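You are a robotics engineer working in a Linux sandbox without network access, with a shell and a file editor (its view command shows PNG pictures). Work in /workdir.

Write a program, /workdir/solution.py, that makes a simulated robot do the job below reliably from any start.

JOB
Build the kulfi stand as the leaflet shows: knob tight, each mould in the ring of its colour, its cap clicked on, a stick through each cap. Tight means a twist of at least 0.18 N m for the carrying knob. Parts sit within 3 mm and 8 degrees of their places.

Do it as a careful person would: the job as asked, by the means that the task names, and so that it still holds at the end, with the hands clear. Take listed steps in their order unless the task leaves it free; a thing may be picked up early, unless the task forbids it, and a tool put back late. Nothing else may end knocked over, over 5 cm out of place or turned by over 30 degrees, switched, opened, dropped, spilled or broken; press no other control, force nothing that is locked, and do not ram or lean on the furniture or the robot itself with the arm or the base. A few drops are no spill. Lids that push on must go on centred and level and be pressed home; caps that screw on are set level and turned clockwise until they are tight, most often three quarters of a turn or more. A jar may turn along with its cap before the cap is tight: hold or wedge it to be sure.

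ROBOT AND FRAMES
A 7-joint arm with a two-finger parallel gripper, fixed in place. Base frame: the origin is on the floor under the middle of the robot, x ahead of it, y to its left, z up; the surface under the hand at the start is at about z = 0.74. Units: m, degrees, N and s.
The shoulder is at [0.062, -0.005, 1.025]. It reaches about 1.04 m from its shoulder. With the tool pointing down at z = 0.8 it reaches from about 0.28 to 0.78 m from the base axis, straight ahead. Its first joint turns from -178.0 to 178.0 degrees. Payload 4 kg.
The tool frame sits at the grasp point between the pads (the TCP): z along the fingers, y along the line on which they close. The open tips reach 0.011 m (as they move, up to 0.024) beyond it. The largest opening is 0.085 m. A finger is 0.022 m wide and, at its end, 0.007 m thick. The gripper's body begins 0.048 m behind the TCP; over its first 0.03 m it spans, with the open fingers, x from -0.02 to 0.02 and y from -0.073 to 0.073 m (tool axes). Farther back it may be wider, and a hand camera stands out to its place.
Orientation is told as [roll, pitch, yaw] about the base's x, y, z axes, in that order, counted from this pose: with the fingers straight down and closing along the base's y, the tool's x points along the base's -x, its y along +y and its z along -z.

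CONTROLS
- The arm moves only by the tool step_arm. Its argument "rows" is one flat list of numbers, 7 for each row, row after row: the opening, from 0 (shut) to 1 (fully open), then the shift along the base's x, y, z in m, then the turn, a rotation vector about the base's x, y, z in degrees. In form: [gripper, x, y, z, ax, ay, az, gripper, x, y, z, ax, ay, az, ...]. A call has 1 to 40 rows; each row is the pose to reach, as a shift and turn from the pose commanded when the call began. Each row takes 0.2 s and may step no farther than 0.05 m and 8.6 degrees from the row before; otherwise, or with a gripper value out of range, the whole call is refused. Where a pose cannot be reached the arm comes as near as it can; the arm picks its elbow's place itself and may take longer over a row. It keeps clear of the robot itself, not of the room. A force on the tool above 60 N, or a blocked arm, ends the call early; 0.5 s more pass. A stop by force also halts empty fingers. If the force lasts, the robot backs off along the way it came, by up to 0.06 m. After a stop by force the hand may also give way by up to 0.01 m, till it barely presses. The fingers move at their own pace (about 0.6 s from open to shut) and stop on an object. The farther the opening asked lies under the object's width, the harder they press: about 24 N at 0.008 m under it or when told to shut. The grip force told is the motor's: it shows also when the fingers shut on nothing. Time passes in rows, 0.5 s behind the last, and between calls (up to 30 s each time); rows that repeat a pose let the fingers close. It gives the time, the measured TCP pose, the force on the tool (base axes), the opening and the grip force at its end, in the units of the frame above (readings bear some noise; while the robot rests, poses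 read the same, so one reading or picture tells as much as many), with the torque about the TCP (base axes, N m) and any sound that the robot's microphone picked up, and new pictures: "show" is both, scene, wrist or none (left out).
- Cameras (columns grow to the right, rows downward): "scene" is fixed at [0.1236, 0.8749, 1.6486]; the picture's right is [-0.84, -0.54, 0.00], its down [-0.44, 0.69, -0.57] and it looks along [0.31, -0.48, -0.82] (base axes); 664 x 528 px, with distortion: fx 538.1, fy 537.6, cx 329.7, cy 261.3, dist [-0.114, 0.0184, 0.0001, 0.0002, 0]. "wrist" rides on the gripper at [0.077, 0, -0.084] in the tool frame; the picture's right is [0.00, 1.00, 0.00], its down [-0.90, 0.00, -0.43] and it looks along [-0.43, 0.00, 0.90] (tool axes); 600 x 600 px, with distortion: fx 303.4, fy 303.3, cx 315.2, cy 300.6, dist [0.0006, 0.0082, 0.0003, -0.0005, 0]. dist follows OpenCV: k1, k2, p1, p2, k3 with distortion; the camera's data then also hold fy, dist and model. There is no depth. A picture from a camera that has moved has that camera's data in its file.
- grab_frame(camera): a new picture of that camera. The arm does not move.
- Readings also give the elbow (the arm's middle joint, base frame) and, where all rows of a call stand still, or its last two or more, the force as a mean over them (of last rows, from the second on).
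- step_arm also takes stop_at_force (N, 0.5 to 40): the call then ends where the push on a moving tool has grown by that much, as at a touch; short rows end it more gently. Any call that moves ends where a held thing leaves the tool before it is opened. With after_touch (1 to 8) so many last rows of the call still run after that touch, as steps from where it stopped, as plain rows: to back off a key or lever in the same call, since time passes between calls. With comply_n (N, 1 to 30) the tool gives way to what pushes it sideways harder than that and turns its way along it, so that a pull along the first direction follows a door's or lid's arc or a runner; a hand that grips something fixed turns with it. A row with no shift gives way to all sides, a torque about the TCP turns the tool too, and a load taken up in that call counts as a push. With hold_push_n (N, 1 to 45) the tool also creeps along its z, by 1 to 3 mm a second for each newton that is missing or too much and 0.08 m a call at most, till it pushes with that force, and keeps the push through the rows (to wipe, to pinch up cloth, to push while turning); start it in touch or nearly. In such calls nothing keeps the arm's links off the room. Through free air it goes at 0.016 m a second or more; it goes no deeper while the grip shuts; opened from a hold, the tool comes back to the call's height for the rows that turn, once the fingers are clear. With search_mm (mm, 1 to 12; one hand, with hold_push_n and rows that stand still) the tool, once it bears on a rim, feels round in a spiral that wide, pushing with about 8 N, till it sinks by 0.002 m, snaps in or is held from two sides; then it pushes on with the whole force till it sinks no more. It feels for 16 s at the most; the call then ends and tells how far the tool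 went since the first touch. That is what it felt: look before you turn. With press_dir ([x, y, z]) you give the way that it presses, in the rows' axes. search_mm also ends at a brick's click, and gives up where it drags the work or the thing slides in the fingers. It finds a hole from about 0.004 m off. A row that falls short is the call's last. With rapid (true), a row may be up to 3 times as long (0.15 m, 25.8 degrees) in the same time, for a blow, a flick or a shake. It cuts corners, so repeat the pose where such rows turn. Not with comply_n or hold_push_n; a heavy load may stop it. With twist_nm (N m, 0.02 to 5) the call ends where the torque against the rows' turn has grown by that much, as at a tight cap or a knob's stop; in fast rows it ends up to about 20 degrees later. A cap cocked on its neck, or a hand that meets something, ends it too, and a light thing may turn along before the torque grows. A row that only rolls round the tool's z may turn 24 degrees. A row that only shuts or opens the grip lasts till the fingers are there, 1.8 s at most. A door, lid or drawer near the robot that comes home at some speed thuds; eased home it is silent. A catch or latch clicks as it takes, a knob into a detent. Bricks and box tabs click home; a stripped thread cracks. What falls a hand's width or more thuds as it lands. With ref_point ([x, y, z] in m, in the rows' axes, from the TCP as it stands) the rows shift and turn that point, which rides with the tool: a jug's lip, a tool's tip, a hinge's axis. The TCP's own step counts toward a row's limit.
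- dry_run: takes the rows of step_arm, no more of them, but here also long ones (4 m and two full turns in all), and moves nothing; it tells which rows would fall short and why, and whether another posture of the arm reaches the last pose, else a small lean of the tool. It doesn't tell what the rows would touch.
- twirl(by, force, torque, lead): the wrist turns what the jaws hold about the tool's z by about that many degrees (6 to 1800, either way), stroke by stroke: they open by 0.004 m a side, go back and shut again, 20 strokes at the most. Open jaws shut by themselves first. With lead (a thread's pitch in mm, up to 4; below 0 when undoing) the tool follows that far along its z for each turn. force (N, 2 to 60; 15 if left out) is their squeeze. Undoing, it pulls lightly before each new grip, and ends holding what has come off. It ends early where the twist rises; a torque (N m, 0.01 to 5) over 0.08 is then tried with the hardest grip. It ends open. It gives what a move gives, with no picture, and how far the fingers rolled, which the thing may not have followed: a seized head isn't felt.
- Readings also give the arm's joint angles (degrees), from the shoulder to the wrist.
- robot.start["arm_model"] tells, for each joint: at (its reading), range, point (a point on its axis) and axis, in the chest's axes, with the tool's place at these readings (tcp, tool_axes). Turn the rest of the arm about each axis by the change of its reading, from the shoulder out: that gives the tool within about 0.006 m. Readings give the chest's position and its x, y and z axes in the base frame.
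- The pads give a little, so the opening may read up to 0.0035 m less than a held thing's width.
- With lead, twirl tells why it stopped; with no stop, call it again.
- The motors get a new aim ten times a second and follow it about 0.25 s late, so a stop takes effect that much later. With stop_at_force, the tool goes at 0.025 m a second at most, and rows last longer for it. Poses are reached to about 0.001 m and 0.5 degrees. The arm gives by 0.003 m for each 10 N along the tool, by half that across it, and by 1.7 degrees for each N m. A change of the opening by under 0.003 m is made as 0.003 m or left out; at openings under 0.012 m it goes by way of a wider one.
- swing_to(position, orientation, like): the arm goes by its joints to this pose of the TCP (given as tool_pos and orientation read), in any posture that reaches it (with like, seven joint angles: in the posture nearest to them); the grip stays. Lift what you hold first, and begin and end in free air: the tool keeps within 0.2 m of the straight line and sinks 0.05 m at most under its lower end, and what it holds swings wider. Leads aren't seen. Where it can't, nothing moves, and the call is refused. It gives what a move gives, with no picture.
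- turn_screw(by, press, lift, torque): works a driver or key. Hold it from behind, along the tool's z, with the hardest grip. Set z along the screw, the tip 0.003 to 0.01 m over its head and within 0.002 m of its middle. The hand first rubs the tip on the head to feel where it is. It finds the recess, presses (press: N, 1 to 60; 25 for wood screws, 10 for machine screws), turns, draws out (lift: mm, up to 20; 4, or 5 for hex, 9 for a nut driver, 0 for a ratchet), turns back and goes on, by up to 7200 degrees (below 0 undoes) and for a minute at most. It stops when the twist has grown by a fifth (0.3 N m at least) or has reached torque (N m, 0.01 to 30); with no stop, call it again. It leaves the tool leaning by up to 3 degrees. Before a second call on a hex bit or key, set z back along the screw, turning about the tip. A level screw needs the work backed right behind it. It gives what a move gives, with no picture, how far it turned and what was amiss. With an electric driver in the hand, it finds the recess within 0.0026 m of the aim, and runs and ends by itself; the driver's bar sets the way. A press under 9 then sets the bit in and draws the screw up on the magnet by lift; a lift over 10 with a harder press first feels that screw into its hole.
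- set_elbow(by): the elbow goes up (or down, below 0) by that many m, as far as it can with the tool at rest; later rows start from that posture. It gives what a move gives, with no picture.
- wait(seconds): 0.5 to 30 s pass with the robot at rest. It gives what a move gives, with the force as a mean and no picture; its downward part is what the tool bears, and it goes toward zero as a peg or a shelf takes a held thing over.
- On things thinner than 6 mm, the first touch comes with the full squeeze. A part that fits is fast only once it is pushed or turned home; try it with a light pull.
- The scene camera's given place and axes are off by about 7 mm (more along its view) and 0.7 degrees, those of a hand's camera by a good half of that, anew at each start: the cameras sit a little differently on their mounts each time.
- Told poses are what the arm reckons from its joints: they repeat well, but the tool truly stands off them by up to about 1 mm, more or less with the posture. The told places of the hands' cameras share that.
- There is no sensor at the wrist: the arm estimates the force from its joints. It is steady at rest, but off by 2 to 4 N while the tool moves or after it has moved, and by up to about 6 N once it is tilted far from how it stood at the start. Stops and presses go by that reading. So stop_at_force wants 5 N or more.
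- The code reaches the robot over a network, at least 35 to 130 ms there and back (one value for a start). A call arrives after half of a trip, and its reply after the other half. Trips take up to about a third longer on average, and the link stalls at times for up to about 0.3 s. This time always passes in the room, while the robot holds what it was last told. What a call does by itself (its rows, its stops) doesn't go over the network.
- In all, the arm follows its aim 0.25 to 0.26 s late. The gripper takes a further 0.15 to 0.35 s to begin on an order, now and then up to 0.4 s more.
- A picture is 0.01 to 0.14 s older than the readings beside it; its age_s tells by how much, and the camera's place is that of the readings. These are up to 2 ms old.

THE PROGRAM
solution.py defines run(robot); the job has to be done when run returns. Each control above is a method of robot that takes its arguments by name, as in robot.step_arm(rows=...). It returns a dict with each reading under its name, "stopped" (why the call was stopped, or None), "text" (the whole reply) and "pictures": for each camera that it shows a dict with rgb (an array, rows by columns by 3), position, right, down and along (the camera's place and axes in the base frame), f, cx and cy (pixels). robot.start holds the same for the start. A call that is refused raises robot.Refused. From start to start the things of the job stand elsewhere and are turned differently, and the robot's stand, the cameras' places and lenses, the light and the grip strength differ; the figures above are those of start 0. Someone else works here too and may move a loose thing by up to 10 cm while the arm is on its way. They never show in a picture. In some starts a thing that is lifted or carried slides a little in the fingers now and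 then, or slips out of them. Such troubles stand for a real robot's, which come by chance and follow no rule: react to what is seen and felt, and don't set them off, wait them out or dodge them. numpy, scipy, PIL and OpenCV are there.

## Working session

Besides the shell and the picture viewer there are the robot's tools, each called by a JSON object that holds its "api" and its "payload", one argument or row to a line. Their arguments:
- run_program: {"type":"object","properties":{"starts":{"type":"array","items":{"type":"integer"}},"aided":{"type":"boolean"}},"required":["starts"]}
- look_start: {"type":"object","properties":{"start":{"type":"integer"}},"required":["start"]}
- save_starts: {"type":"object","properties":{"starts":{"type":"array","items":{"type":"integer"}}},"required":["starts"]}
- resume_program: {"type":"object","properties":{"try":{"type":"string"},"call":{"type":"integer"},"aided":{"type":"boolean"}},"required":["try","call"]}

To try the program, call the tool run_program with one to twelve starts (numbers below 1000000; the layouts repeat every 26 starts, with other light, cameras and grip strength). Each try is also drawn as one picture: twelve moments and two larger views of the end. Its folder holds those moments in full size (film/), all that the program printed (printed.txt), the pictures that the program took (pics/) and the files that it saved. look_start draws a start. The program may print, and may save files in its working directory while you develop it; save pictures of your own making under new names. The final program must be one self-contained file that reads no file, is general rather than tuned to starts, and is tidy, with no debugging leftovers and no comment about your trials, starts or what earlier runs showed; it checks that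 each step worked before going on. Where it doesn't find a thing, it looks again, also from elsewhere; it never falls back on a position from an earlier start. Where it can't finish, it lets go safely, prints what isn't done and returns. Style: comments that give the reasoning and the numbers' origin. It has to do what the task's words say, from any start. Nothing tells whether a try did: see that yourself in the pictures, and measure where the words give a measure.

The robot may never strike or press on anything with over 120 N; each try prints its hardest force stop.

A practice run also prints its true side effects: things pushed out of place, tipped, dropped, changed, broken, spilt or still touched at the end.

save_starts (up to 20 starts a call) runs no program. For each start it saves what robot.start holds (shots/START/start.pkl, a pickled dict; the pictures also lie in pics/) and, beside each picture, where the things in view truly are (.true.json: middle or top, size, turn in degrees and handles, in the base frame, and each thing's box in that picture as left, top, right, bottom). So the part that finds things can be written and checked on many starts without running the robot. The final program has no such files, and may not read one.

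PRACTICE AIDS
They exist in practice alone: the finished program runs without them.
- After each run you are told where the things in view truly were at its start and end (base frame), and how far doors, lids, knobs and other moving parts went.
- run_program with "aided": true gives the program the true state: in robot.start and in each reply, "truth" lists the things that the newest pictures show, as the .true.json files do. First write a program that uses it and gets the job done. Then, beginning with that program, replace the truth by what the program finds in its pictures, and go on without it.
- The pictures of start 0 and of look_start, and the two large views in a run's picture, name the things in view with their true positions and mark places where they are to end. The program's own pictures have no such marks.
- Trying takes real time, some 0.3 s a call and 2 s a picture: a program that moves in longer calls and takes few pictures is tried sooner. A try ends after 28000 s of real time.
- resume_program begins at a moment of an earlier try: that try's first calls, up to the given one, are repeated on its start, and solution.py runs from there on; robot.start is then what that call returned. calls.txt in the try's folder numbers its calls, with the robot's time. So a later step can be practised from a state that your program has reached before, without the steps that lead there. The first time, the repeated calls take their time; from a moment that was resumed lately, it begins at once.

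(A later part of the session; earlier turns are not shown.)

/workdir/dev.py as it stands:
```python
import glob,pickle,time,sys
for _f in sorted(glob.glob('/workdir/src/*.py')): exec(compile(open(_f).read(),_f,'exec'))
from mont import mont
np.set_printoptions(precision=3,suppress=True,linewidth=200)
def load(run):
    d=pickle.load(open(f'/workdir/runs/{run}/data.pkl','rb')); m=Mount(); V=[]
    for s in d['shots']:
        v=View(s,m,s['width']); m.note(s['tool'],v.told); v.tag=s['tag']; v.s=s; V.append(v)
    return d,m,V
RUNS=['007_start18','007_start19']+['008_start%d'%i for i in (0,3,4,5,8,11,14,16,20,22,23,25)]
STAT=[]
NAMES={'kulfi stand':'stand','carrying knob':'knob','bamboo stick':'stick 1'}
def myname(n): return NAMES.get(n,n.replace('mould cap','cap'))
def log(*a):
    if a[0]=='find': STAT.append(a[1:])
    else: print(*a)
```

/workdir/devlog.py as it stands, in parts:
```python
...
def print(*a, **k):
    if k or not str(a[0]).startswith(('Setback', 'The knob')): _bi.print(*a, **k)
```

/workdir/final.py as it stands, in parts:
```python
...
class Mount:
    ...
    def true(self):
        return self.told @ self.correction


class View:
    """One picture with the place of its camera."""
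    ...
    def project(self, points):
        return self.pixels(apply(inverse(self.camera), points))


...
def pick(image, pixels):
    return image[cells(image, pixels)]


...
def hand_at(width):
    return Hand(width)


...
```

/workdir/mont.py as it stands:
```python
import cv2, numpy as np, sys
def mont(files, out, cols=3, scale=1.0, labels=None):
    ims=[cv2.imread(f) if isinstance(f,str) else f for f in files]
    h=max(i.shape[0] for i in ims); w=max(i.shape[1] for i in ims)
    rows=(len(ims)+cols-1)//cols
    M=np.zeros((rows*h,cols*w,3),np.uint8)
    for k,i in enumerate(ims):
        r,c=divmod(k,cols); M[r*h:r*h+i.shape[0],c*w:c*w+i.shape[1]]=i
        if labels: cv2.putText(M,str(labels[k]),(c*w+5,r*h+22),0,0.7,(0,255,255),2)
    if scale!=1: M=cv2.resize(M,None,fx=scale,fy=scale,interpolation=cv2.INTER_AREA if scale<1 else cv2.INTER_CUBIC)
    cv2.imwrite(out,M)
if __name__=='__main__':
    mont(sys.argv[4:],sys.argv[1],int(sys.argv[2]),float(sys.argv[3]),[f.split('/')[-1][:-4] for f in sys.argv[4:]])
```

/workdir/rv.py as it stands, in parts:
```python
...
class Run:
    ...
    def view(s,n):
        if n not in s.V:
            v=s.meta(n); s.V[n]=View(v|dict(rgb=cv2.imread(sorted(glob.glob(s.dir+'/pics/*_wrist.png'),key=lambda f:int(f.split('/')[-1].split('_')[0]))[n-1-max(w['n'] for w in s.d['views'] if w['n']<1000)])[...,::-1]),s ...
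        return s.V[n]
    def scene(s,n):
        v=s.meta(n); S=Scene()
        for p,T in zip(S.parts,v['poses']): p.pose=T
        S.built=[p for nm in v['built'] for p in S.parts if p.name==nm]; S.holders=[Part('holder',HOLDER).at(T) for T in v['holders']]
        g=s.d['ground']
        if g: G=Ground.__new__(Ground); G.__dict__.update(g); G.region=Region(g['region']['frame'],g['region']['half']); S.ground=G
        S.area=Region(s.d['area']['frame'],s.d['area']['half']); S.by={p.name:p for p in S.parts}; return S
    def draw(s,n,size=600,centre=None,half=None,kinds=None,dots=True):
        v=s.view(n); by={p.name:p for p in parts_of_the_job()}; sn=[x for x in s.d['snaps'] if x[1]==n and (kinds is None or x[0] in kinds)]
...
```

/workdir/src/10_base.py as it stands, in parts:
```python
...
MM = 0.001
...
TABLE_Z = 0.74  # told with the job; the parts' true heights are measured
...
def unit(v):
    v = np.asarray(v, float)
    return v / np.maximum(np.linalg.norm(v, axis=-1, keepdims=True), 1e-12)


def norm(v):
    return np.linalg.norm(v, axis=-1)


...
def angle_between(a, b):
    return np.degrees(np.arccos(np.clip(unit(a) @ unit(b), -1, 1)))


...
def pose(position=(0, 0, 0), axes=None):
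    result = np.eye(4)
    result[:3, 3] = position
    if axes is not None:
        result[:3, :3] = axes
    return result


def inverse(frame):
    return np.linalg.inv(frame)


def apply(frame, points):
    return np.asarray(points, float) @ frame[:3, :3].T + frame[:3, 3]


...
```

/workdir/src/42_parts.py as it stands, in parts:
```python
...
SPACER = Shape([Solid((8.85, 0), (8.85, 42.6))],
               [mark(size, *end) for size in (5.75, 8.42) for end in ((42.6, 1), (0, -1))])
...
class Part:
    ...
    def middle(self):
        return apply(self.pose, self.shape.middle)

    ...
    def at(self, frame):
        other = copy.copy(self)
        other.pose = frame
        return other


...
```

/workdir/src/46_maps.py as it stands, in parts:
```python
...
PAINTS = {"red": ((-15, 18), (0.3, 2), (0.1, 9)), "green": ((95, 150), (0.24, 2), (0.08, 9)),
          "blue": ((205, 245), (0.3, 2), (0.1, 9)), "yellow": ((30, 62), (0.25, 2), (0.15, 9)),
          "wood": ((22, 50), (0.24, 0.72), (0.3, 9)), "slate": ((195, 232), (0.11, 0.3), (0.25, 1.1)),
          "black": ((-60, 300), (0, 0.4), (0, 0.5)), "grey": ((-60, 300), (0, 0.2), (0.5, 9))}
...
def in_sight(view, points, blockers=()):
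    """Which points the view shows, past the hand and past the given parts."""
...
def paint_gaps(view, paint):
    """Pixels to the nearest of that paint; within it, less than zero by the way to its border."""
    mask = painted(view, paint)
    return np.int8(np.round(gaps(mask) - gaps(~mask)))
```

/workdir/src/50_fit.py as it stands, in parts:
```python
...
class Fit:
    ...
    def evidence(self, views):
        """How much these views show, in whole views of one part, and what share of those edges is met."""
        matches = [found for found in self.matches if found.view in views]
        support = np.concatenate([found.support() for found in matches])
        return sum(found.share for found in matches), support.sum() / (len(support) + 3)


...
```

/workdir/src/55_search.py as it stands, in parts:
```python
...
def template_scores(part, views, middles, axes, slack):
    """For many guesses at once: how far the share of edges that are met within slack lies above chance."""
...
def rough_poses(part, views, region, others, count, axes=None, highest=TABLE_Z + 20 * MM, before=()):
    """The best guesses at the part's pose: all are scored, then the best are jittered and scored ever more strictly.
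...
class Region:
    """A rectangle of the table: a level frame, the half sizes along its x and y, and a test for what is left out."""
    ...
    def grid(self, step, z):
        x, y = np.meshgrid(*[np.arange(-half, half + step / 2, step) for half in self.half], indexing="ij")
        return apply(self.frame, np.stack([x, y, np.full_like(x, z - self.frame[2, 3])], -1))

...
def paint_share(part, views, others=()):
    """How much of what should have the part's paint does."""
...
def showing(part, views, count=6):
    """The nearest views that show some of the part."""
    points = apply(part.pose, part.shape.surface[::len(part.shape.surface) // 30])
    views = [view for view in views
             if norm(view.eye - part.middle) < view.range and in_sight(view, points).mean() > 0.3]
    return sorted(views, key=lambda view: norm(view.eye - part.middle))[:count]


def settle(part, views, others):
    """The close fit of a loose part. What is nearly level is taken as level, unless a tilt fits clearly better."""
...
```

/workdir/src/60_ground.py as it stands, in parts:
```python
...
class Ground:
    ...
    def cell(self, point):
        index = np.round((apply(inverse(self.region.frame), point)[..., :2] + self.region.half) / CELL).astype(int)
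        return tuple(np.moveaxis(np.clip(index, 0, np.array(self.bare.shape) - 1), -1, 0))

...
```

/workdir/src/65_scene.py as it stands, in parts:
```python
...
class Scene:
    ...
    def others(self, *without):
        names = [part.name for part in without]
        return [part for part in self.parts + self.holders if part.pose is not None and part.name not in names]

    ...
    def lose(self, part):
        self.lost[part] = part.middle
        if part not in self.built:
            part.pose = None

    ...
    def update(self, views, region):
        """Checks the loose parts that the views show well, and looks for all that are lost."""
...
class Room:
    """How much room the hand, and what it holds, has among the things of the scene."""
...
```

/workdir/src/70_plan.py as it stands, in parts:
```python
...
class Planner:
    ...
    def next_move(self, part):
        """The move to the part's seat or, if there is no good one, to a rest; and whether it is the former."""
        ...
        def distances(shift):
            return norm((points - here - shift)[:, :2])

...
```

```bash
cd /workdir && export OMP_NUM_THREADS=1 OPENBLAS_NUM_THREADS=1 && cat > t77.py <<'E'
from rv import *
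import json
R=Run('045_start161'); 
print([ (v['n'],v['call'],v['held'] and v['held'][0],len(v['built'])) for v in R.d['views'][-9:]])
def V(n,w=0.085):
    f='runs/044_start161/pics/%03d_wrist'%n
    return View(json.load(open(f+'.json'))|dict(rgb=cv2.imread(f+'.png')[...,::-1]),R.m,w)
def scene():
    S=R.scene([v['n'] for v in R.d['views'] if v['n']>1000][-1]); S.lost={}; S.first_views=[R.view(n) for n in range(1,11)]; return S
if __name__=='__main__':
  for ns in ((97,100,102,104),(114,118,120,122),(132,135,138,140)):
    S=scene(); p=S.by['spacer tube']; place=p.middle; S.lose(p); STAT.clear()
    W=[V(n) for n in ns]; S.update(W,Region(pose([*place[:2],TABLE_Z]),(.16,.16)))
    for s in STAT: print(s[0],np.array(s[1:5]),s[5].middle,s[5].tilt)
    if p.pose is not None:
        P=Planner(S,R.K); mv,f=P.next_move(p); print(mv.cost,f,mv.opening,mv.way)
        if mv.cost<99:
            T=mv.start@mv.tool; print(T,angle_between(T[:3,2],-Z)); room=Room(S,[p],p)
            print(hand_at(mv.opening).distances(apply(inverse(T),room.things))*1000)
    print()
E
python t77.py; sed -n 78,112p runs/044_start161/calls.txt | tr '\n' ';'
```

```text
[(25, 74, 'holder plate', 2), (26, 76, 'holder plate', 2), (27, 82, None, 2), (1082, 82, None, 3), (28, 85, None, 3), (29, 87, None, 3), (30, 93, 'spacer tube', 3), (31, 95, 'spacer tube', 3), (32, 100, None, 3)]
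grounded yellow mould 1.4167071971982192
grounded spacer tube 1.5798109357693102
spacer tube [0.178 0.564 0.776 3.714] [ 0.282 -0.576  0.757] 90.00000000000173
5.587093938881522 False 0.023600000000000003 [0. 0. 1.]
[[-0.695 -0.187 -0.695  0.298]
 [-0.132  0.982 -0.132 -0.573]
 [ 0.707 -0.    -0.707  0.775]
 [ 0.     0.     0.     1.   ]] 45.00000000000174
[ 2.969 20.     6.619 20.     5.061 20.    11.315 20.     2.207 20.    20.    17.196 20.    20.    20.    20.    20.    13.979]

grounded knob 1.9474134808796784
grounded yellow mould 1.0244078665564427
spacer tube [0.185 0.574 0.554 3.714] [ 0.282 -0.576  0.759] 90.0000000000009
8.361586329045556 False 0.023600000000000003 [0. 0. 1.]
[[-0.693 -0.198 -0.693  0.298]
 [-0.14   0.98  -0.14  -0.572]
 [ 0.707 -0.    -0.707  0.779]
 [ 0.     0.     0.     1.   ]] 45.00000000000089
[ 3.105 20.     6.767 20.     4.21  20.    10.363 20.     1.25  20.    20.    16.159 20.    20.    20.    20.    20.    15.832]

grounded knob 2.359534589860268
grounded yellow cap 1.5107326785515074
spacer tube [0.267 0.57  0.471 1.312] [ 0.397 -0.737  0.766] 90.57353634969839
spacer tube [0.17  0.583 0.549 3.714] [ 0.282 -0.576  0.759] 89.99999999999984
spacer tube [0.103 0.407 0.    2.782] [ 0.287 -0.549  0.753] 97.17662091420048
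spacer tube [0.267 0.57  0.471 1.312] [ 0.397 -0.737  0.766] 90.57353634969839
spacer tube [0.209 0.46  0.976 1.304] [ 0.433 -0.671  0.824] 82.30047850387083
5.1101708586015375 False 0.0316 [0. 0. 1.]
[[-0.254 -0.775 -0.578  0.45 ]
 [-0.312  0.632 -0.71  -0.651]
 [ 0.916 -0.    -0.402  0.842]
 [ 0.     0.     0.     1.   ]] 66.30047850387083
[ 2.188 20.     6.895 20.    20.    20.    20.    20.    20.    20.    20.    20.    20.    20.    20.    20.    20.    20.   ]

78 226.9 s step_arm;79 228.9 s step_arm;80 229.8 s step_arm;81 231.6 s step_arm;82 232.4 s step_arm;83 259.8 s step_arm;84 260.6 s step_arm;85 262.0 s step_arm;86 262.8 s step_arm;87 264.8 s step_arm;88 266.0 s step_arm;89 268.3 s step_arm;90 272.6 s step_arm;91 273.4 s step_arm;92 274.4 s step_arm;93 276.3 s step_arm;94 277.1 s step_arm;95 279.1 s step_arm;96 280.0 s step_arm;97 281.8 s step_arm;98 282.6 s step_arm;99 314.3 s step_arm;100 315.1 s step_arm;101 316.5 s step_arm;102 317.4 s step_arm;103 319.5 s step_arm;104 320.6 s step_arm;105 322.9 s step_arm;106 327.1 s step_arm;107 327.9 s step_arm;108 329.0 s step_arm;109 330.8 s step_arm;110 331.6 s step_arm;111 333.6 s step_arm;112 334.5 s step_arm;
```

```bash
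cd /workdir && grep -H "find spacer" runs/0{2[3-9],3,4}*/log.txt | grep -v "tilt 0.0/0" | sed -E 's/runs.//; s/.log.txt: *[0-9.]+ find spacer tube//; s/ +/ /g' | cut -c1-130 | awk '{k=$1; c[k]++; if(c[k]<=7) print}' | head -90
```

```text
024_start55 [0.18 0.45 0.05 4. ] [ 194. -752. 760.] err [ -53.1 -169.5 -61. ] tilt 17.0/4 pic 38
024_start55 [0.17 0.29 0.99 3.61] [ 289. -748. 757.] err [ 42.2 -166.1 -64.1] tilt 95.1/4 pic 38
024_start55 [0.15 0.25 0. 2.33] [ 141. -489. 777.] err [-105.6 93. -43.6] tilt 0.0/4 pic 38
024_start55 [0.15 0.42 0.05 2.81] [ 216. -767. 763.] err [ -30.7 -184.9 -57.8] tilt 61.0/4 pic 38
024_start55 [0.35 0.75 0.99 3.84] [ 247. -582. 821.] err [-0.3 -0.4 -0.1] tilt 4.1/4 pic 38
028_start109 [0.44 0.71 0.99 4.44] [ 287. -581. 771.] pic 10
028_start115 [0.43 0.79 0.99 4.53] [547. 42. 771.] pic 10
028_start116 [0.47 0.77 0.99 5. ] [583. -38. 772.] pic 10
028_start118 [0.39 0.68 0.99 5.46] [ 380. -502. 771.] pic 10
028_start120 [0.34 0.69 0.99 4.51] [494. 131. 771.] pic 10
028_start122 [0.28 0.59 0.99 4.13] [498. 84. 771.] pic 10
028_start123 [0.26 0.66 0.98 3.16] [498. 64. 771.] pic 10
028_start124 [0.49 0.8 0.99 4. ] [ 57. -480. 772.] pic 10
028_start125 [0.41 0.75 0.99 5.91] [ 191. -530. 771.] pic 21
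028_start126 [0.42 0.75 0.99 5. ] [ 630. -155. 771.] pic 10
028_start127 [0.36 0.7 0.99 3.51] [504. -51. 772.] pic 10
028_start129 [0.41 0.68 0.99 4.71] [ 612. -167. 771.] pic 10
029_start130 [0.41 0.73 0.99 5.27] [570. 181. 771.] pic 10
029_start131 [0.48 0.78 0.99 4.91] [ 544. -104. 772.] pic 10
029_start132 [0.31 0.59 0.99 4.23] [495. -58. 771.] pic 10
029_start133 [0.42 0.72 0.99 5.98] [ 114. -517. 772.] pic 10
029_start134 [0.38 0.7 0.99 5.67] [518. 93. 772.] pic 10
029_start135 [0.49 0.77 0.99 4.21] [ 288. -579. 771.] pic 10
029_start136 [0.37 0.7 0.99 4.56] [691. -82. 772.] pic 10
029_start137 [0.43 0.72 0.99 5.38] [698. 187. 772.] pic 10
029_start138 [0.45 0.76 0.99 5.22] [569. 30. 771.] pic 10
029_start139 [0.39 0.71 0.99 3.63] [493. -8. 771.] pic 10
034_start67 [0.2 0.73 0.98 2.86] [698. 173. 748.] err [0.1 0.5 0.3] tilt 90.0/90 pic 26
034_start67 [0.23 0.67 0.99 3.35] [685. 175. 748.] err [-0.2 0.1 0.2] tilt 90.0/90 pic 32
034_start67 [0.23 0.68 0.99 3.37] [683. 175. 748.] err [ 0.9 0.3 -0.1] tilt 90.0/90 pic 38
034_start67 [0.23 0.69 0.99 3.43] [681. 175. 749.] err [-0. -0.3 0.7] tilt 90.0/90 pic 44
034_start67 [0.21 0.68 0.97 3.51] [672. 177. 749.] err [ 0.7 -0.1 0.8] tilt 90.0/90 pic 50
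034_start67 [0.22 0.69 0.92 3.63] [663. 179. 749.] err [0.4 0.1 0.5] tilt 90.0/90 pic 56
034_start67 [0.21 0.65 0.96 3.73] [651. 183. 748.] err [ 0.4 0.3 -0.1] tilt 90.0/90 pic 62
034_start71 [0.22 0.68 0.75 3.45] [549. 171. 759.] err [-1. -0.4 1.3] tilt 86.1/90 pic 26
034_start71 [0.27 0.72 0.71 3.39] [549. 159. 760.] err [-0.5 0.6 1.7] tilt 90.0/90 pic 32
034_start71 [0.28 0.67 0.88 3.77] [549. 159. 758.] err [-1.4 0.5 -0.4] tilt 90.0/90 pic 116
034_start71 [0.26 0.65 0.65 3.94] [555. 158. 757.] err [-1. 0.8 -0.8] tilt 90.0/90 pic 122
034_start83 [0.3 0.45 0.98 2.41] [ 624. -557. 761.] err [143.9 22.8 13. ] tilt 80.1/90 pic 26
034_start83 [0.18 0.41 0.15 4. ] [ 684. -518. 759.] err [204. 61.6 10.7] tilt 0.0/90 pic 32
034_start83 [0.12 0.46 0.33 4. ] [ 682. -518. 770.] err [201.9 62.5 22.3] tilt 12.6/90 pic 32
034_start83 [0.11 0.38 0.8 2.96] [ 680. -717. 762.] err [ 199.7 -136.6 14.3] tilt 85.6/90 pic 32
034_start83 [0.11 0.39 0.58 4. ] [ 702. -519. 756.] err [221.7 61.5 8.3] tilt 93.8/90 pic 32
034_start83 [0.18 0.42 0.48 2.67] [ 707. -698. 773.] err [ 226.8 -118.4 24.6] tilt 97.0/90 pic 32
034_start83 [0.16 0.51 0.46 4. ] [ 607. -650. 828.] err [126.6 -69.5 79.9] tilt 80.8/90 pic 32
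035_start67 [0.22 0.72 0.99 3.28] [698. 174. 748.] err [-0.2 0.7 -0.1] tilt 90.0/90 pic 4
035_start67 [0.32 0.74 0.99 4. ] [698. 173. 748.] err [0.6 0.1 0.3] tilt 90.0/90 pic 10
036_start75 [0.23 0.6 0.67 3.53] [562. -54. 761.] err [4.7 1.1 3.1] tilt 81.6/90 pic 32
036_start75 [0.34 0.76 0.73 3.59] [557. -55. 759.] err [0.5 0.2 0.5] tilt 90.0/90 pic 40
036_start76 [0.2 0.77 0.99 3.25] [ 267. -661. 748.] err [-0.4 0.1 -0.2] tilt 93.5/90 pic 26
036_start76 [0.29 0.8 0.97 3.64] [ 266. -662. 748.] err [-0.6 -0.5 0.2] tilt 90.0/90 pic 32
036_start76 [0.32 0.78 0.96 3.71] [ 267. -661. 749.] err [-0.4 -0.4 0.7] tilt 90.0/90 pic 38
036_start76 [0.33 0.79 0.99 3.73] [ 267. -661. 749.] err [-0.3 -0.4 0.6] tilt 90.0/90 pic 44
036_start76 [0.33 0.76 0.99 3.72] [ 267. -661. 748.] err [-0.3 -0.4 0.2] tilt 90.0/90 pic 50
036_start76 [0.26 0.77 0.96 3.79] [ 267. -661. 748.] err [-0.3 -0.3 0.3] tilt 90.0/90 pic 56
036_start76 [0.32 0.79 0.96 3.6 ] [ 267. -661. 749.] err [-0.2 -0.4 0.6] tilt 90.0/90 pic 62
036_start77 [0.33 0.71 0.72 4. ] [ 660. -178. 758.] err [-0.1 0.7 0. ] tilt 90.0/90 pic 38
036_start77 [0.3 0.76 0.72 3.94] [ 660. -178. 758.] err [-0.1 0.9 0.2] tilt 90.0/90 pic 44
036_start79 [0.24 0.62 0.96 0.84] [606. 164. 763.] err [ 0.7 0.4 -1.8] tilt 102.6/97 pic 32
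036_start79 [0.18 0.38 0. 1.43] [539. 38. 775.] err [ -66.4 -126.1 10. ] tilt 0.0/97 pic 32
036_start79 [0.17 0.41 0.02 2.66] [816. 136. 765.] err [210.7 -27.8 0.2] tilt 107.6/97 pic 32
036_start79 [0.12 0.42 0. 2.74] [811. 94. 766.] err [206.3 -70.3 0.6] tilt 107.6/97 pic 32
036_start79 [0.23 0.62 0.96 0.84] [605. 164. 766.] err [0.5 0.5 1. ] tilt 99.5/97 pic 32
036_start79 [0.19 0.43 0.88 1.8 ] [820. 118. 781.] err [214.5 -45.8 16.3] tilt 102.7/97 pic 32
036_start79 [0.18 0.37 0. 1.96] [536. 33. 766.] err [ -68.9 -130.7 1.4] tilt 6.8/97 pic 32
039_start76 [0.36 0.76 0.98 4. ] [ 266. -661. 748.] err [-0.5 -0.5 0.3] tilt 90.0/90 pic 6
```

```bash
cd /workdir && export OMP_NUM_THREADS=1 OPENBLAS_NUM_THREADS=1 && cat > t78.py <<'E'
from t77 import *
import dev
PAINTS['steel']=((-60,300),(0,0.22),(0,9))
def share(part,views,others,paint,points):
    found=[np.zeros(0)]; points=apply(part.pose,points)
    for view in views: found.append(pick(paint_gaps(view, paint), view.project(points[in_sight(view, points, others)])) <= 1)
    return np.concatenate(found).sum() / (sum(map(len, found)) + 1)
def measures(fit,W,others):
    p=fit.part; up=p.pose[2,:3]
    top=np.linspace(0.1,0.9,30)[:,None]*SPACER.height*Z+SPACER.radius*unit(up*[1,1,0]+1e-9)
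    return np.array([fit.support,fit.seen,paint_share(p,W,others),share(p,W,others,'grey',top),share(p,W,others,'steel',top)])
def test(tag,S,W,true):
    p=S.by['spacer tube']; p.pose=None; others=S.others(p); reg=Region(pose([*true[:2],TABLE_Z]),(.2,.2),lambda q:S.ground.leaflet[S.ground.cell(q)])
    done=[]
    for hi in (.02,.1):
      for frame,score in rough_poses(p,W,reg,others,4,highest=TABLE_Z+hi):
        g=p.at(frame); near=showing(g,W)
        if score<.1 or len(near)<2: continue
        fit=settle(g,near,others); e=norm(fit.part.middle-true)
        if fit.support>.42 and not any(norm(fit.part.middle-d)<.003 for d in done): print(tag,'TRUE ' if e<.008 else 'false',round(score,2),measures(fit,near,others).round(2),'tilt %.0f z %.0f'%(fit.part.tilt,(fit.part.middle[2]-TABLE_Z)*1000),flush=True)
        done.append(fit.part.middle)
for ns in ((97,100,102,104),(114,118,120,122),(132,135,138,140),(147,150,152,154)):
    test(ns[0],scene(),[V(n) for n in ns],np.array([.282,-.576,.759]))
for run,n,t in (('034_start67',32,(685,175,748)),('034_start71',26,(549,171,759)),('034_start71',122,(555,158,757)),('036_start75',32,(557,-55,759)),('036_start77',38,(660,-178,758)),('036_start79',32,(606,164,765)),('034_start83',32,(620,-600,748)),('034_start83',26,(480,-580,748))):
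    Q=Run(run); test(run,Q.scene(n),[Q.view(k) for k in range(n-3,n+1)],np.array(t)*MM)
E
python t78.py
```

```text
[(25, 74, 'holder plate', 2), (26, 76, 'holder plate', 2), (27, 82, None, 2), (1082, 82, None, 3), (28, 85, None, 3), (29, 87, None, 3), (30, 93, 'spacer tube', 3), (31, 95, 'spacer tube', 3), (32, 100, None, 3)]
97 false 0.22 [0.65 1.1  0.9  0.86 0.86] tilt 90 z 12
97 TRUE  0.19 [0.56 3.71 0.78 0.99 0.99] tilt 90 z 17
97 false 0.15 [0.45 1.43 0.78 0.38 0.38] tilt 81 z 93
97 false 0.12 [0.43 1.68 0.69 0.25 0.25] tilt 85 z 23
114 false 0.19 [0.45 1.12 0.92 0.87 0.87] tilt 90 z 24
114 TRUE  0.18 [0.57 3.76 0.6  0.99 0.99] tilt 90 z 19
114 false 0.17 [0.45 0.37 0.95 0.94 0.94] tilt 90 z 23
114 false 0.19 [0.55 1.19 0.96 0.68 0.71] tilt 91 z 80
114 false 0.14 [0.51 1.22 0.87 0.58 0.68] tilt 90 z 86
132 false 0.29 [0.54 1.1  0.56 0.9  0.9 ] tilt 92 z 26
132 false 0.18 [0.51 0.31 0.95 0.93 0.93] tilt 84 z 20
132 TRUE  0.17 [0.58 3.77 0.56 0.99 0.99] tilt 90 z 19
132 false 0.17 [0.67 0.86 0.   0.   0.  ] tilt 90 z 27
132 false 0.19 [0.45 1.26 0.98 0.98 0.98] tilt 82 z 83
132 false 0.19 [0.59 1.19 0.96 0.68 0.68] tilt 92 z 76
147 false 0.25 [0.56 1.93 0.57 0.98 0.98] tilt 82 z 28
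147 TRUE  0.21 [0.63 1.98 0.67 0.98 0.98] tilt 86 z 16
147 false 0.22 [0.46 1.76 0.   0.35 0.35] tilt 72 z 60
147 false 0.2 [0.55 1.22 0.   0.   0.  ] tilt 91 z 62Traceback (most recent call last):
  File "/workdir/t78.py", line 25, in <module>
    Q=Run(run); test(run,Q.scene(n),[Q.view(k) for k in range(n-3,n+1)],np.array(t)*MM)
                ~~~~^^^^^^^^^^^^^^^^^^^^^^^^^^^^^^^^^^^^^^^^^^^^^^^^^^^^^^^^^^^^^^^^^^^
  File "/workdir/t78.py", line 16, in test
    for frame,score in rough_poses(p,W,reg,others,4,highest=TABLE_Z+hi):
                       ~~~~~~~~~~~^^^^^^^^^^^^^^^^^^^^^^^^^^^^^^^^^^^^^
  File "/workdir/src/55_search.py", line 143, in rough_poses
    kept = kept[vacant(middles[kept], others) & ~region.barred(middles[kept])]
                                                 ~~~~~~~~~~~~~^^^^^^^^^^^^^^^
  File "/workdir/t78.py", line 13, in <lambda>
    p=S.by['spacer tube']; p.pose=None; others=S.others(p); reg=Region(pose([*true[:2],TABLE_Z]),(.2,.2),lambda q:S.ground.leaflet[S.ground.cell(q)])
                                                                                                                  ^^^^^^^^^^^^^^^^
AttributeError: 'Ground' object has no attribute 'leaflet'
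```

```bash
cd /workdir && export OMP_NUM_THREADS=1 OPENBLAS_NUM_THREADS=1 && python - <<'E'
s=open('rv.py').read()
s=s.replace("; S.ground=G\n","; S.ground=G\n        if g and 'leaflet' not in g: c=np.zeros_like(G.bare); c[G.cell(G.clutter)]=True; G.leaflet=ndimage.binary_erosion(ndimage.binary_opening(c,np.ones((21,21))),iterations=3)\n")
open('rv.py','w').write(s)
s=open('t78.py').read()
s=s.replace("'tilt %.0f z %.0f'%(fit.part.tilt,(fit.part.middle[2]-TABLE_Z)*1000),flush=True)","'tilt %.0f z %.0f'%(fit.part.tilt,(fit.part.middle[2]-TABLE_Z)*1000),'ground %.0f'%((S.ground.grid[S.ground.cell(fit.part.middle)][2]-TABLE_Z)*1000),'before',np.round(fit.evidence(showing(fit.part,S.first_views)),2),flush=True)")
s=s.replace("Q=Run(run); test(run,Q.scene(n),","Q=Run(run); S=Q.scene(n); S.first_views=[Q.view(k) for k in range(1,11)]; test(run,S,")
open('t78.py','w').write(s)
E
python t78.py; grep -n "def evidence" -A14 src/50_fit.py
```

```text
[(25, 74, 'holder plate', 2), (26, 76, 'holder plate', 2), (27, 82, None, 2), (1082, 82, None, 3), (28, 85, None, 3), (29, 87, None, 3), (30, 93, 'spacer tube', 3), (31, 95, 'spacer tube', 3), (32, 100, None, 3)]
124:    def evidence(self, views):
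125-        """How much these views show, in whole views of one part, and what share of those edges is met."""
126-        matches = [found for found in self.matches if found.view in views]
127-        support = np.concatenate([found.support() for found in matches])
128-        return sum(found.share for found in matches), support.sum() / (len(support) + 3)
129-
130-
131-def track(part, views, usual, unusual, blockers=(), **how):
132-    """The fit within the usual spread, unless one within the unusual is better: by the more, the less is seen."""
133-    near, far = Fit(part, views, usual, blockers, **how), Fit(part, views, unusual, blockers, wide=True, **how)
134-    near.other, far.other = far, near
135-    return far if far.support > near.support + 0.08 / np.clip(near.seen, 0.1, 0.8) else near
136-
137-
138-def colour_slopes(view, points):Traceback (most recent call last):
  File "/workdir/t78.py", line 23, in <module>
    test(ns[0],scene(),[V(n) for n in ns],np.array([.282,-.576,.759]))
    ~~~~^^^^^^^^^^^^^^^^^^^^^^^^^^^^^^^^^^^^^^^^^^^^^^^^^^^^^^^^^^^^^^
  File "/workdir/t78.py", line 20, in test
    if fit.support>.42 and not any(norm(fit.part.middle-d)<.003 for d in done): print(tag,'TRUE ' if e<.008 else 'false',round(score,2),measures(fit,near,others).round(2),'tilt %.0f z %.0f'%(fit.part.tilt,(fit.part.middle[2]-TABLE_Z)*1000),'ground %.0f'%((S.ground.grid[S.ground.cell(fit.part.middle)][2]-TABLE_Z)*1000),'before',np.round(fit.evidence(showing(fit.part,S.first_views)),2),flush=True)
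                                                                                                                                                                                                                                                                                                                                                  ~~~~~~~~~~~~^^^^^^^^^^^^^^^^^^^^^^^^^^^^^^^^^
  File "/workdir/src/50_fit.py", line 127, in evidence
    support = np.concatenate([found.support() for found in matches])
ValueError: need at least one array to concatenate
```

```bash
cd /workdir && export OMP_NUM_THREADS=1 OPENBLAS_NUM_THREADS=1 && python - <<'E'
s=open('t78.py').read()
s=s.replace("np.round(fit.evidence(showing(fit.part,S.first_views)),2)","np.round([template_scores(p,U,fit.part.middle[None],fit.pose[None,:3,2],k*MM)[0] for k in (1,3) for U in (W,S.first_views)],2)")
open('t78.py','w').write(s)
E
python t78.py
```

```text
[(25, 74, 'holder plate', 2), (26, 76, 'holder plate', 2), (27, 82, None, 2), (1082, 82, None, 3), (28, 85, None, 3), (29, 87, None, 3), (30, 93, 'spacer tube', 3), (31, 95, 'spacer tube', 3), (32, 100, None, 3)]
97 false 0.22 [0.65 1.1  0.9  0.86 0.86] tilt 90 z 12 ground 18 before [ 0.08 -0.04  0.1   0.04]
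97 TRUE  0.19 [0.56 3.71 0.78 0.99 0.99] tilt 90 z 17 ground 10 before [ 0.21 -0.14  0.36 -0.08]
97 false 0.15 [0.45 1.43 0.78 0.38 0.38] tilt 81 z 93 ground 10 before [ 0.06 -0.15  0.12 -0.08]
97 false 0.12 [0.43 1.68 0.69 0.25 0.25] tilt 85 z 23 ground 0 before [ 0.1  -0.06  0.2   0.08]
114 false 0.19 [0.45 1.12 0.92 0.87 0.87] tilt 90 z 24 ground 10 before [ 0.07 -0.09  0.08 -0.04]
114 TRUE  0.18 [0.57 3.76 0.6  0.99 0.99] tilt 90 z 19 ground 10 before [ 0.24 -0.15  0.41 -0.09]
114 false 0.17 [0.45 0.37 0.95 0.94 0.94] tilt 90 z 23 ground 0 before [ 0.06 -0.18  0.16 -0.11]
114 false 0.19 [0.55 1.19 0.96 0.68 0.71] tilt 91 z 80 ground 0 before [ 0.04 -0.14  0.11 -0.04]
114 false 0.14 [0.51 1.22 0.87 0.58 0.68] tilt 90 z 86 ground 0 before [-0.01 -0.11  0.07 -0.03]
132 false 0.29 [0.54 1.1  0.56 0.9  0.9 ] tilt 92 z 26 ground 10 before [ 0.14 -0.12  0.2  -0.07]
132 false 0.18 [0.51 0.31 0.95 0.93 0.93] tilt 84 z 20 ground 0 before [ 0.12 -0.16  0.21 -0.08]
132 TRUE  0.17 [0.58 3.77 0.56 0.99 0.99] tilt 90 z 19 ground 10 before [ 0.22 -0.14  0.42 -0.08]
132 false 0.17 [0.67 0.86 0.   0.   0.  ] tilt 90 z 27 ground 0 before [ 0.01 -0.13  0.03 -0.04]
132 false 0.19 [0.45 1.26 0.98 0.98 0.98] tilt 82 z 83 ground 10 before [ 0.04 -0.16  0.06 -0.06]
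132 false 0.19 [0.59 1.19 0.96 0.68 0.68] tilt 92 z 76 ground 0 before [ 0.04 -0.15  0.1  -0.02]
147 false 0.25 [0.56 1.93 0.57 0.98 0.98] tilt 82 z 28 ground 10 before [ 0.25 -0.08  0.46  0.02]
147 TRUE  0.21 [0.63 1.98 0.67 0.98 0.98] tilt 86 z 16 ground 10 before [ 0.22 -0.15  0.45 -0.07]
147 false 0.22 [0.46 1.76 0.   0.35 0.35] tilt 72 z 60 ground 10 before [ 0.23 -0.14  0.44 -0.05]
147 false 0.2 [0.55 1.22 0.   0.   0.  ] tilt 91 z 62 ground 10 before [ 0.   -0.11  0.    0.01]
034_start67 false 0.26 [0.51 3.68 0.07 0.   0.  ] tilt 20 z 20 ground 25 before [0.28 0.18 0.46 0.34]
034_start67 TRUE  0.22 [0.66 3.35 0.99 0.99 0.99] tilt 90 z 8 ground 0 before [ 0.25 -0.09  0.42 -0.04]
034_start67 false 0.19 [0.53 3.86 0.1  0.27 0.27] tilt 18 z 21 ground 25 before [0.24 0.14 0.41 0.3 ]
034_start67 false 0.16 [0.58 0.83 0.64 0.58 0.8 ] tilt 86 z 55 ground 0 before [ 0.15 -0.2   0.27 -0.16]
034_start71 TRUE  0.23 [0.66 3.46 0.67 0.99 0.99] tilt 85 z 20 ground 10 before [ 0.24 -0.12  0.42 -0.02]
034_start71 false 0.21 [0.59 2.66 0.81 0.92 0.97] tilt 90 z 5 ground 10 before [ 0.18 -0.07  0.29  0.01]
034_start71 false 0.17 [0.59 2.68 0.81 0.96 0.98] tilt 90 z 8 ground 10 before [ 0.16 -0.1   0.29 -0.01]
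034_start71 false 0.16 [0.47 0.89 0.54 0.99 0.99] tilt 90 z 54 ground 0 before [ 0.13 -0.13  0.29 -0.11]
034_start71 false 0.11 [0.47 1.21 0.22 0.13 0.13] tilt 90 z 50 ground 10 before [ 0.05 -0.14  0.14 -0.07]
034_start71 TRUE  0.26 [0.66 3.94 0.58 0.99 0.99] tilt 86 z 19 ground 10 before [ 0.29 -0.15  0.47 -0.08]
034_start71 false 0.24 [0.53 3.29 0.   0.   0.  ] tilt 0 z 16 ground 10 before [ 0.26 -0.11  0.46  0.05]
034_start71 false 0.22 [0.47 3.36 0.   0.   0.  ] tilt 5 z 17 ground 10 before [ 0.28 -0.07  0.5   0.11]
034_start71 false 0.21 [0.55 3.9  0.75 0.91 0.92] tilt 90 z 0 ground 10 before [ 0.19 -0.16  0.31 -0.07]
034_start71 false 0.21 [0.45 3.36 0.   0.   0.  ] tilt 11 z 18 ground 10 before [ 0.27 -0.1   0.48  0.08]
036_start75 TRUE  0.23 [0.58 3.34 0.63 0.98 0.99] tilt 82 z 21 ground 10 before [ 0.23 -0.15  0.4  -0.1 ]
036_start75 false 0.23 [0.63 1.12 0.95 0.98 0.98] tilt 90 z 10 ground 0 before [ 0.25 -0.1   0.38 -0.02]
036_start75 false 0.2 [0.44 1.37 0.97 0.97 0.98] tilt 94 z 21 ground 10 before [ 0.2  -0.02  0.3   0.06]
036_start75 false 0.16 [0.56 3.06 0.86 0.99 0.99] tilt 79 z 9 ground 10 before [ 0.21 -0.2   0.42 -0.16]
036_start75 false 0.2 [0.49 1.24 0.97 0.98 0.98] tilt 96 z 17 ground 0 before [ 0.21 -0.    0.34  0.07]
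036_start75 false 0.18 [0.42 1.86 0.2  0.   0.  ] tilt 90 z 80 ground 10 before [ 0.22 -0.16  0.35 -0.07]
036_start77 TRUE  0.33 [0.71 4.   0.72 0.99 0.99] tilt 90 z 18 ground 10 before [ 0.38 -0.19  0.5  -0.18]
036_start77 false 0.26 [0.57 1.54 0.3  0.54 0.56] tilt 75 z 11 ground 50 before [0.28 0.03 0.41 0.26]
036_start77 false 0.21 [0.53 4.   0.43 0.99 0.99] tilt 95 z 5 ground 10 before [ 0.27 -0.19  0.45 -0.17]
036_start77 false 0.17 [0.47 1.79 0.32 0.28 0.28] tilt 90 z 75 ground 0 before [ 0.19 -0.1   0.35  0.  ]
036_start77 false 0.16 [0.43 2.12 0.24 0.38 0.41] tilt 86 z 93 ground 0 before [ 0.18 -0.12  0.33  0.01]
036_start77 false 0.16 [0.51 1.59 0.35 0.69 0.75] tilt 90 z 14 ground 47 before [0.17 0.06 0.4  0.24]
036_start79 TRUE  0.24 [0.62 0.73 0.96 0.67 0.67] tilt 98 z 24 ground 0 before [ 0.2  -0.15  0.35 -0.1 ]
036_start79 false 0.13 [0.54 1.33 0.92 0.62 0.99] tilt 90 z 57 ground 0 before [ 0.16 -0.19  0.29 -0.16]
034_start83 false 0.17 [0.65 2.98 0.99 0.99 0.99] tilt 90 z 10 ground 0 before [ 0.13 -0.17  0.26 -0.14]
034_start83 false 0.12 [0.45 4.   0.69 0.14 0.14] tilt 29 z 34 ground 18 before [0.16 0.03 0.38 0.21]
034_start83 false 0.12 [0.47 4.   0.25 0.23 0.23] tilt 10 z 28 ground 25 before [0.19 0.04 0.42 0.34]
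034_start83 false 0.13 [0.46 4.   0.44 0.31 0.31] tilt 97 z 44 ground 25 before [0.21 0.1  0.46 0.38]
034_start83 false 0.3 [0.52 2.43 0.98 0.98 0.98] tilt 79 z 20 ground 11 before [0.31 0.03 0.37 0.08]
034_start83 TRUE  0.27 [0.71 2.12 0.96 0.99 0.99] tilt 90 z 9 ground 0 before [ 0.29 -0.17  0.42 -0.13]
034_start83 false 0.14 [0.45 2.   0.8  0.84 0.85] tilt 82 z 29 ground 4 before [ 0.1  -0.03  0.24  0.11]
034_start83 false 0.14 [0.43 2.   0.22 0.03 0.03] tilt 19 z 42 ground 18 before [0.13 0.02 0.31 0.23]
034_start83 false 0.18 [0.47 1.85 0.07 0.54 0.54] tilt 94 z 70 ground 0 before [ 0.2  -0.15  0.39 -0.07]
034_start83 false 0.17 [0.5  1.89 0.51 0.83 0.85] tilt 94 z 60 ground 11 before [ 0.21 -0.08  0.36  0.11]
034_start83 false 0.15 [0.45 1.4  0.48 0.53 0.67] tilt 0 z 46 ground 11 before [ 0.14 -0.03  0.34  0.15]
```

```bash
cd /workdir && export OMP_NUM_THREADS=1 OPENBLAS_NUM_THREADS=1 && grep -n "CHANCE =" src/*.py; grep -n "barred\|\.holds(" src/*.py; sed -n 60,132p src/40_shape.py; cat t67.py | head -30
```

```text
src/50_fit.py:3:CHANCE = 0.25  # share of a shape's edges that clutter meets by chance
src/55_search.py:126:                & (np.abs(a[..., 2] - TABLE_Z - 0.09) < 0.095) & region.holds(a))
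src/55_search.py:143:    kept = kept[vacant(middles[kept], others) & ~region.barred(middles[kept])]
src/55_search.py:162:    def __init__(self, frame, half, barred=lambda point: np.False_):
src/55_search.py:163:        self.frame, self.half, self.barred = frame, np.array(half), barred
src/55_search.py:170:        return (np.abs(apply(inverse(self.frame), point)[..., :2]) < self.half).all(-1) & ~self.barred(point)
src/65_scene.py:99:            elif fit is not None and fit.seen > 1.7 and region.holds(part.middle):
        enter = np.where(speed < 0, times, 0).max(1)
        return np.where(enter < np.where(speed >= 0, times, np.inf).min(1), enter, np.inf)

    def distance(self, points):
        """From the surface, below zero inside. Off a corner it is too small, which is the safe side."""
        wide = np.abs(points[..., :2]).max(-1) if self.square else np.hypot(points[..., 0], points[..., 1])
        corners = np.vstack([self.profile[:1], self.profile])
        return (np.stack([wide, points[..., 2]], -1) @ self.slopes.T - (self.slopes * corners).sum(1)).max(-1)

    def surface(self):
        spacing = 4 * MM
        outline = np.vstack([[0, self.profile[0, 1]], self.profile, [0, self.profile[-1, 1]]])
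        points = []
        for a, b in zip(outline, outline[1:]):
            for size, height in np.linspace(a, b, int(norm(b - a) / spacing) + 1, endpoint=False):
                angles = np.linspace(0, 2 * np.pi, 8 * int(0.8 * size / spacing + 1), endpoint=False)
                out = np.c_[np.cos(angles), np.sin(angles)]
                if self.square:
                    out /= np.abs(out).max(1, keepdims=True)
                points.append(np.c_[size * out, np.full(len(out), height)])
        return np.vstack(points)


def mark(size, height, facing=1, square=False, at=(0, 0)):
    """A hole's lip or a printed line on a face that looks up (1) or down (-1), in mm, as rows like creases."""
    points, out = loop(size * MM, height * MM, square, np.array(at) * MM)
    return [(point, cross(Z, way), facing * Z, facing * Z) for point, way in zip(points, out)]


class Shape:
    """A part's form. Its origin is the middle of its underside, and z is up in the finished stand.

    hollow: radius and depth, in mm, of a recess in the underside.
    """

    def __init__(self, solids, marks=(), hollow=(0, 0)):
        self.solids, self.hollow = solids, np.array(hollow) * MM
        self.creases = np.array([row for solid in solids for row in solid.creases()] + sum(marks, []))
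        bend = (self.creases[:, 2] * self.creases[:, 3]).sum(1)
        self.plain = (bend < 0.5) | (bend > 1 - 1e-9)  # sharp corners and marks show without being outline
        centred = np.abs((self.creases[:, 0] * self.creases[:, 1]).sum(1)) < 1e-9
        self.round = ndimage.binary_opening(centred, np.ones(5))  # those that look the same at any spin
        self.keyed = not self.round.all()
        self.height = max(solid.profile[-1, 1] for solid in solids)
        self.radius = max(solid.profile[:, 0].max() for solid in solids)
        self.middle = self.height / 2 * Z
        self.bound = np.hypot(self.radius, self.height / 2)
        self.surface = np.vstack([solid.surface for solid in solids])

    def distance(self, points):
        return np.min([solid.distance(points) for solid in self.solids], axis=0)

    def crossing(self, eye, points, grow=0.0):
        return np.min([solid.crossing(eye, points, grow) for solid in self.solids], axis=0)

    def edges(self, eye, round_only=False):
        """The edges seen from eye: points, and directions across them (outwards at an outline)."""
        point, tangent, first, second = self.creases.transpose(1, 0, 2)
        front = ((eye - point) * first).sum(1) > 0, ((eye - point) * second).sum(1) > 0
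        shown = (front[0] != front[1]) | (front[0] & self.plain)
        if round_only:
            shown &= self.round
        rows = np.concatenate([np.stack([point, tangent, first + second], 1)[shown]]
                              + [flank for solid in self.solids for flank in solid.flanks(eye)])
        met = self.crossing(eye, rows[:, 0], -0.4 * MM)
        entry = eye + np.minimum(met, 1)[:, None] * (rows[:, 0] - eye)
        in_hollow = (norm(entry[:, :2]) < self.hollow[0]) & (entry[:, 2] < 0.5 * MM) & (rows[:, 0, 2] <= self.hollow[1])
        rows = rows[(met > 1) | in_hollow]
        points = rows[:, 0]
        across = unit(np.cross(rows[:, 1], points - eye))
        across *= np.where((across * rows[:, 2]).sum(1) < 0, -1, 1)[:, None]
        return points, across
from rv import *
for run,n,name in (('036_start72',1379,'blue cap'),('036_start72',1476,'blue cap'),('036_start76',1408,'red cap+'),('036_start73',1440,'red mould'),('036_start72',1221,'blue mould'),('036_start76',1087,'spacer tube'),('036_start76',1772,'stick for the red cap')):
    R=Run(run); S=R.scene(n); p=S.by[name.strip('+')]
    if '+' in name:
        for q in S.parts[3:5]: q.pose=seat_of(q); S.built.append(q)
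    P=Planner(S,R.K); t=time.time(); m,final=P.next_move(p)
    print(run,n,name,round(p.tilt),final,round(m.cost,1),'' if m.tool is None else (round(m.width*1000),round(m.opening*1000),round(angle_between(m.tool[:3,2],-Z)),(m.tool[:3,3]*1000).round(),m.way,round(p.at(m.goal).tilt)),round(time.time()-t))
    if m.tool is not None:
        held=p.at(inverse(m.tool)); room=Room(S,[p]); t=time.time(); s=shifted(m.start@m.tool,2*MM*Z)
        w=P.way_out(s,lambda tool: room.of_both(tool,m.width,held)); print('   way',room.of_both(s,m.width,held),[((x-s)[:3,3]*1000).round() for x in w],round(time.time()-t,1))
```

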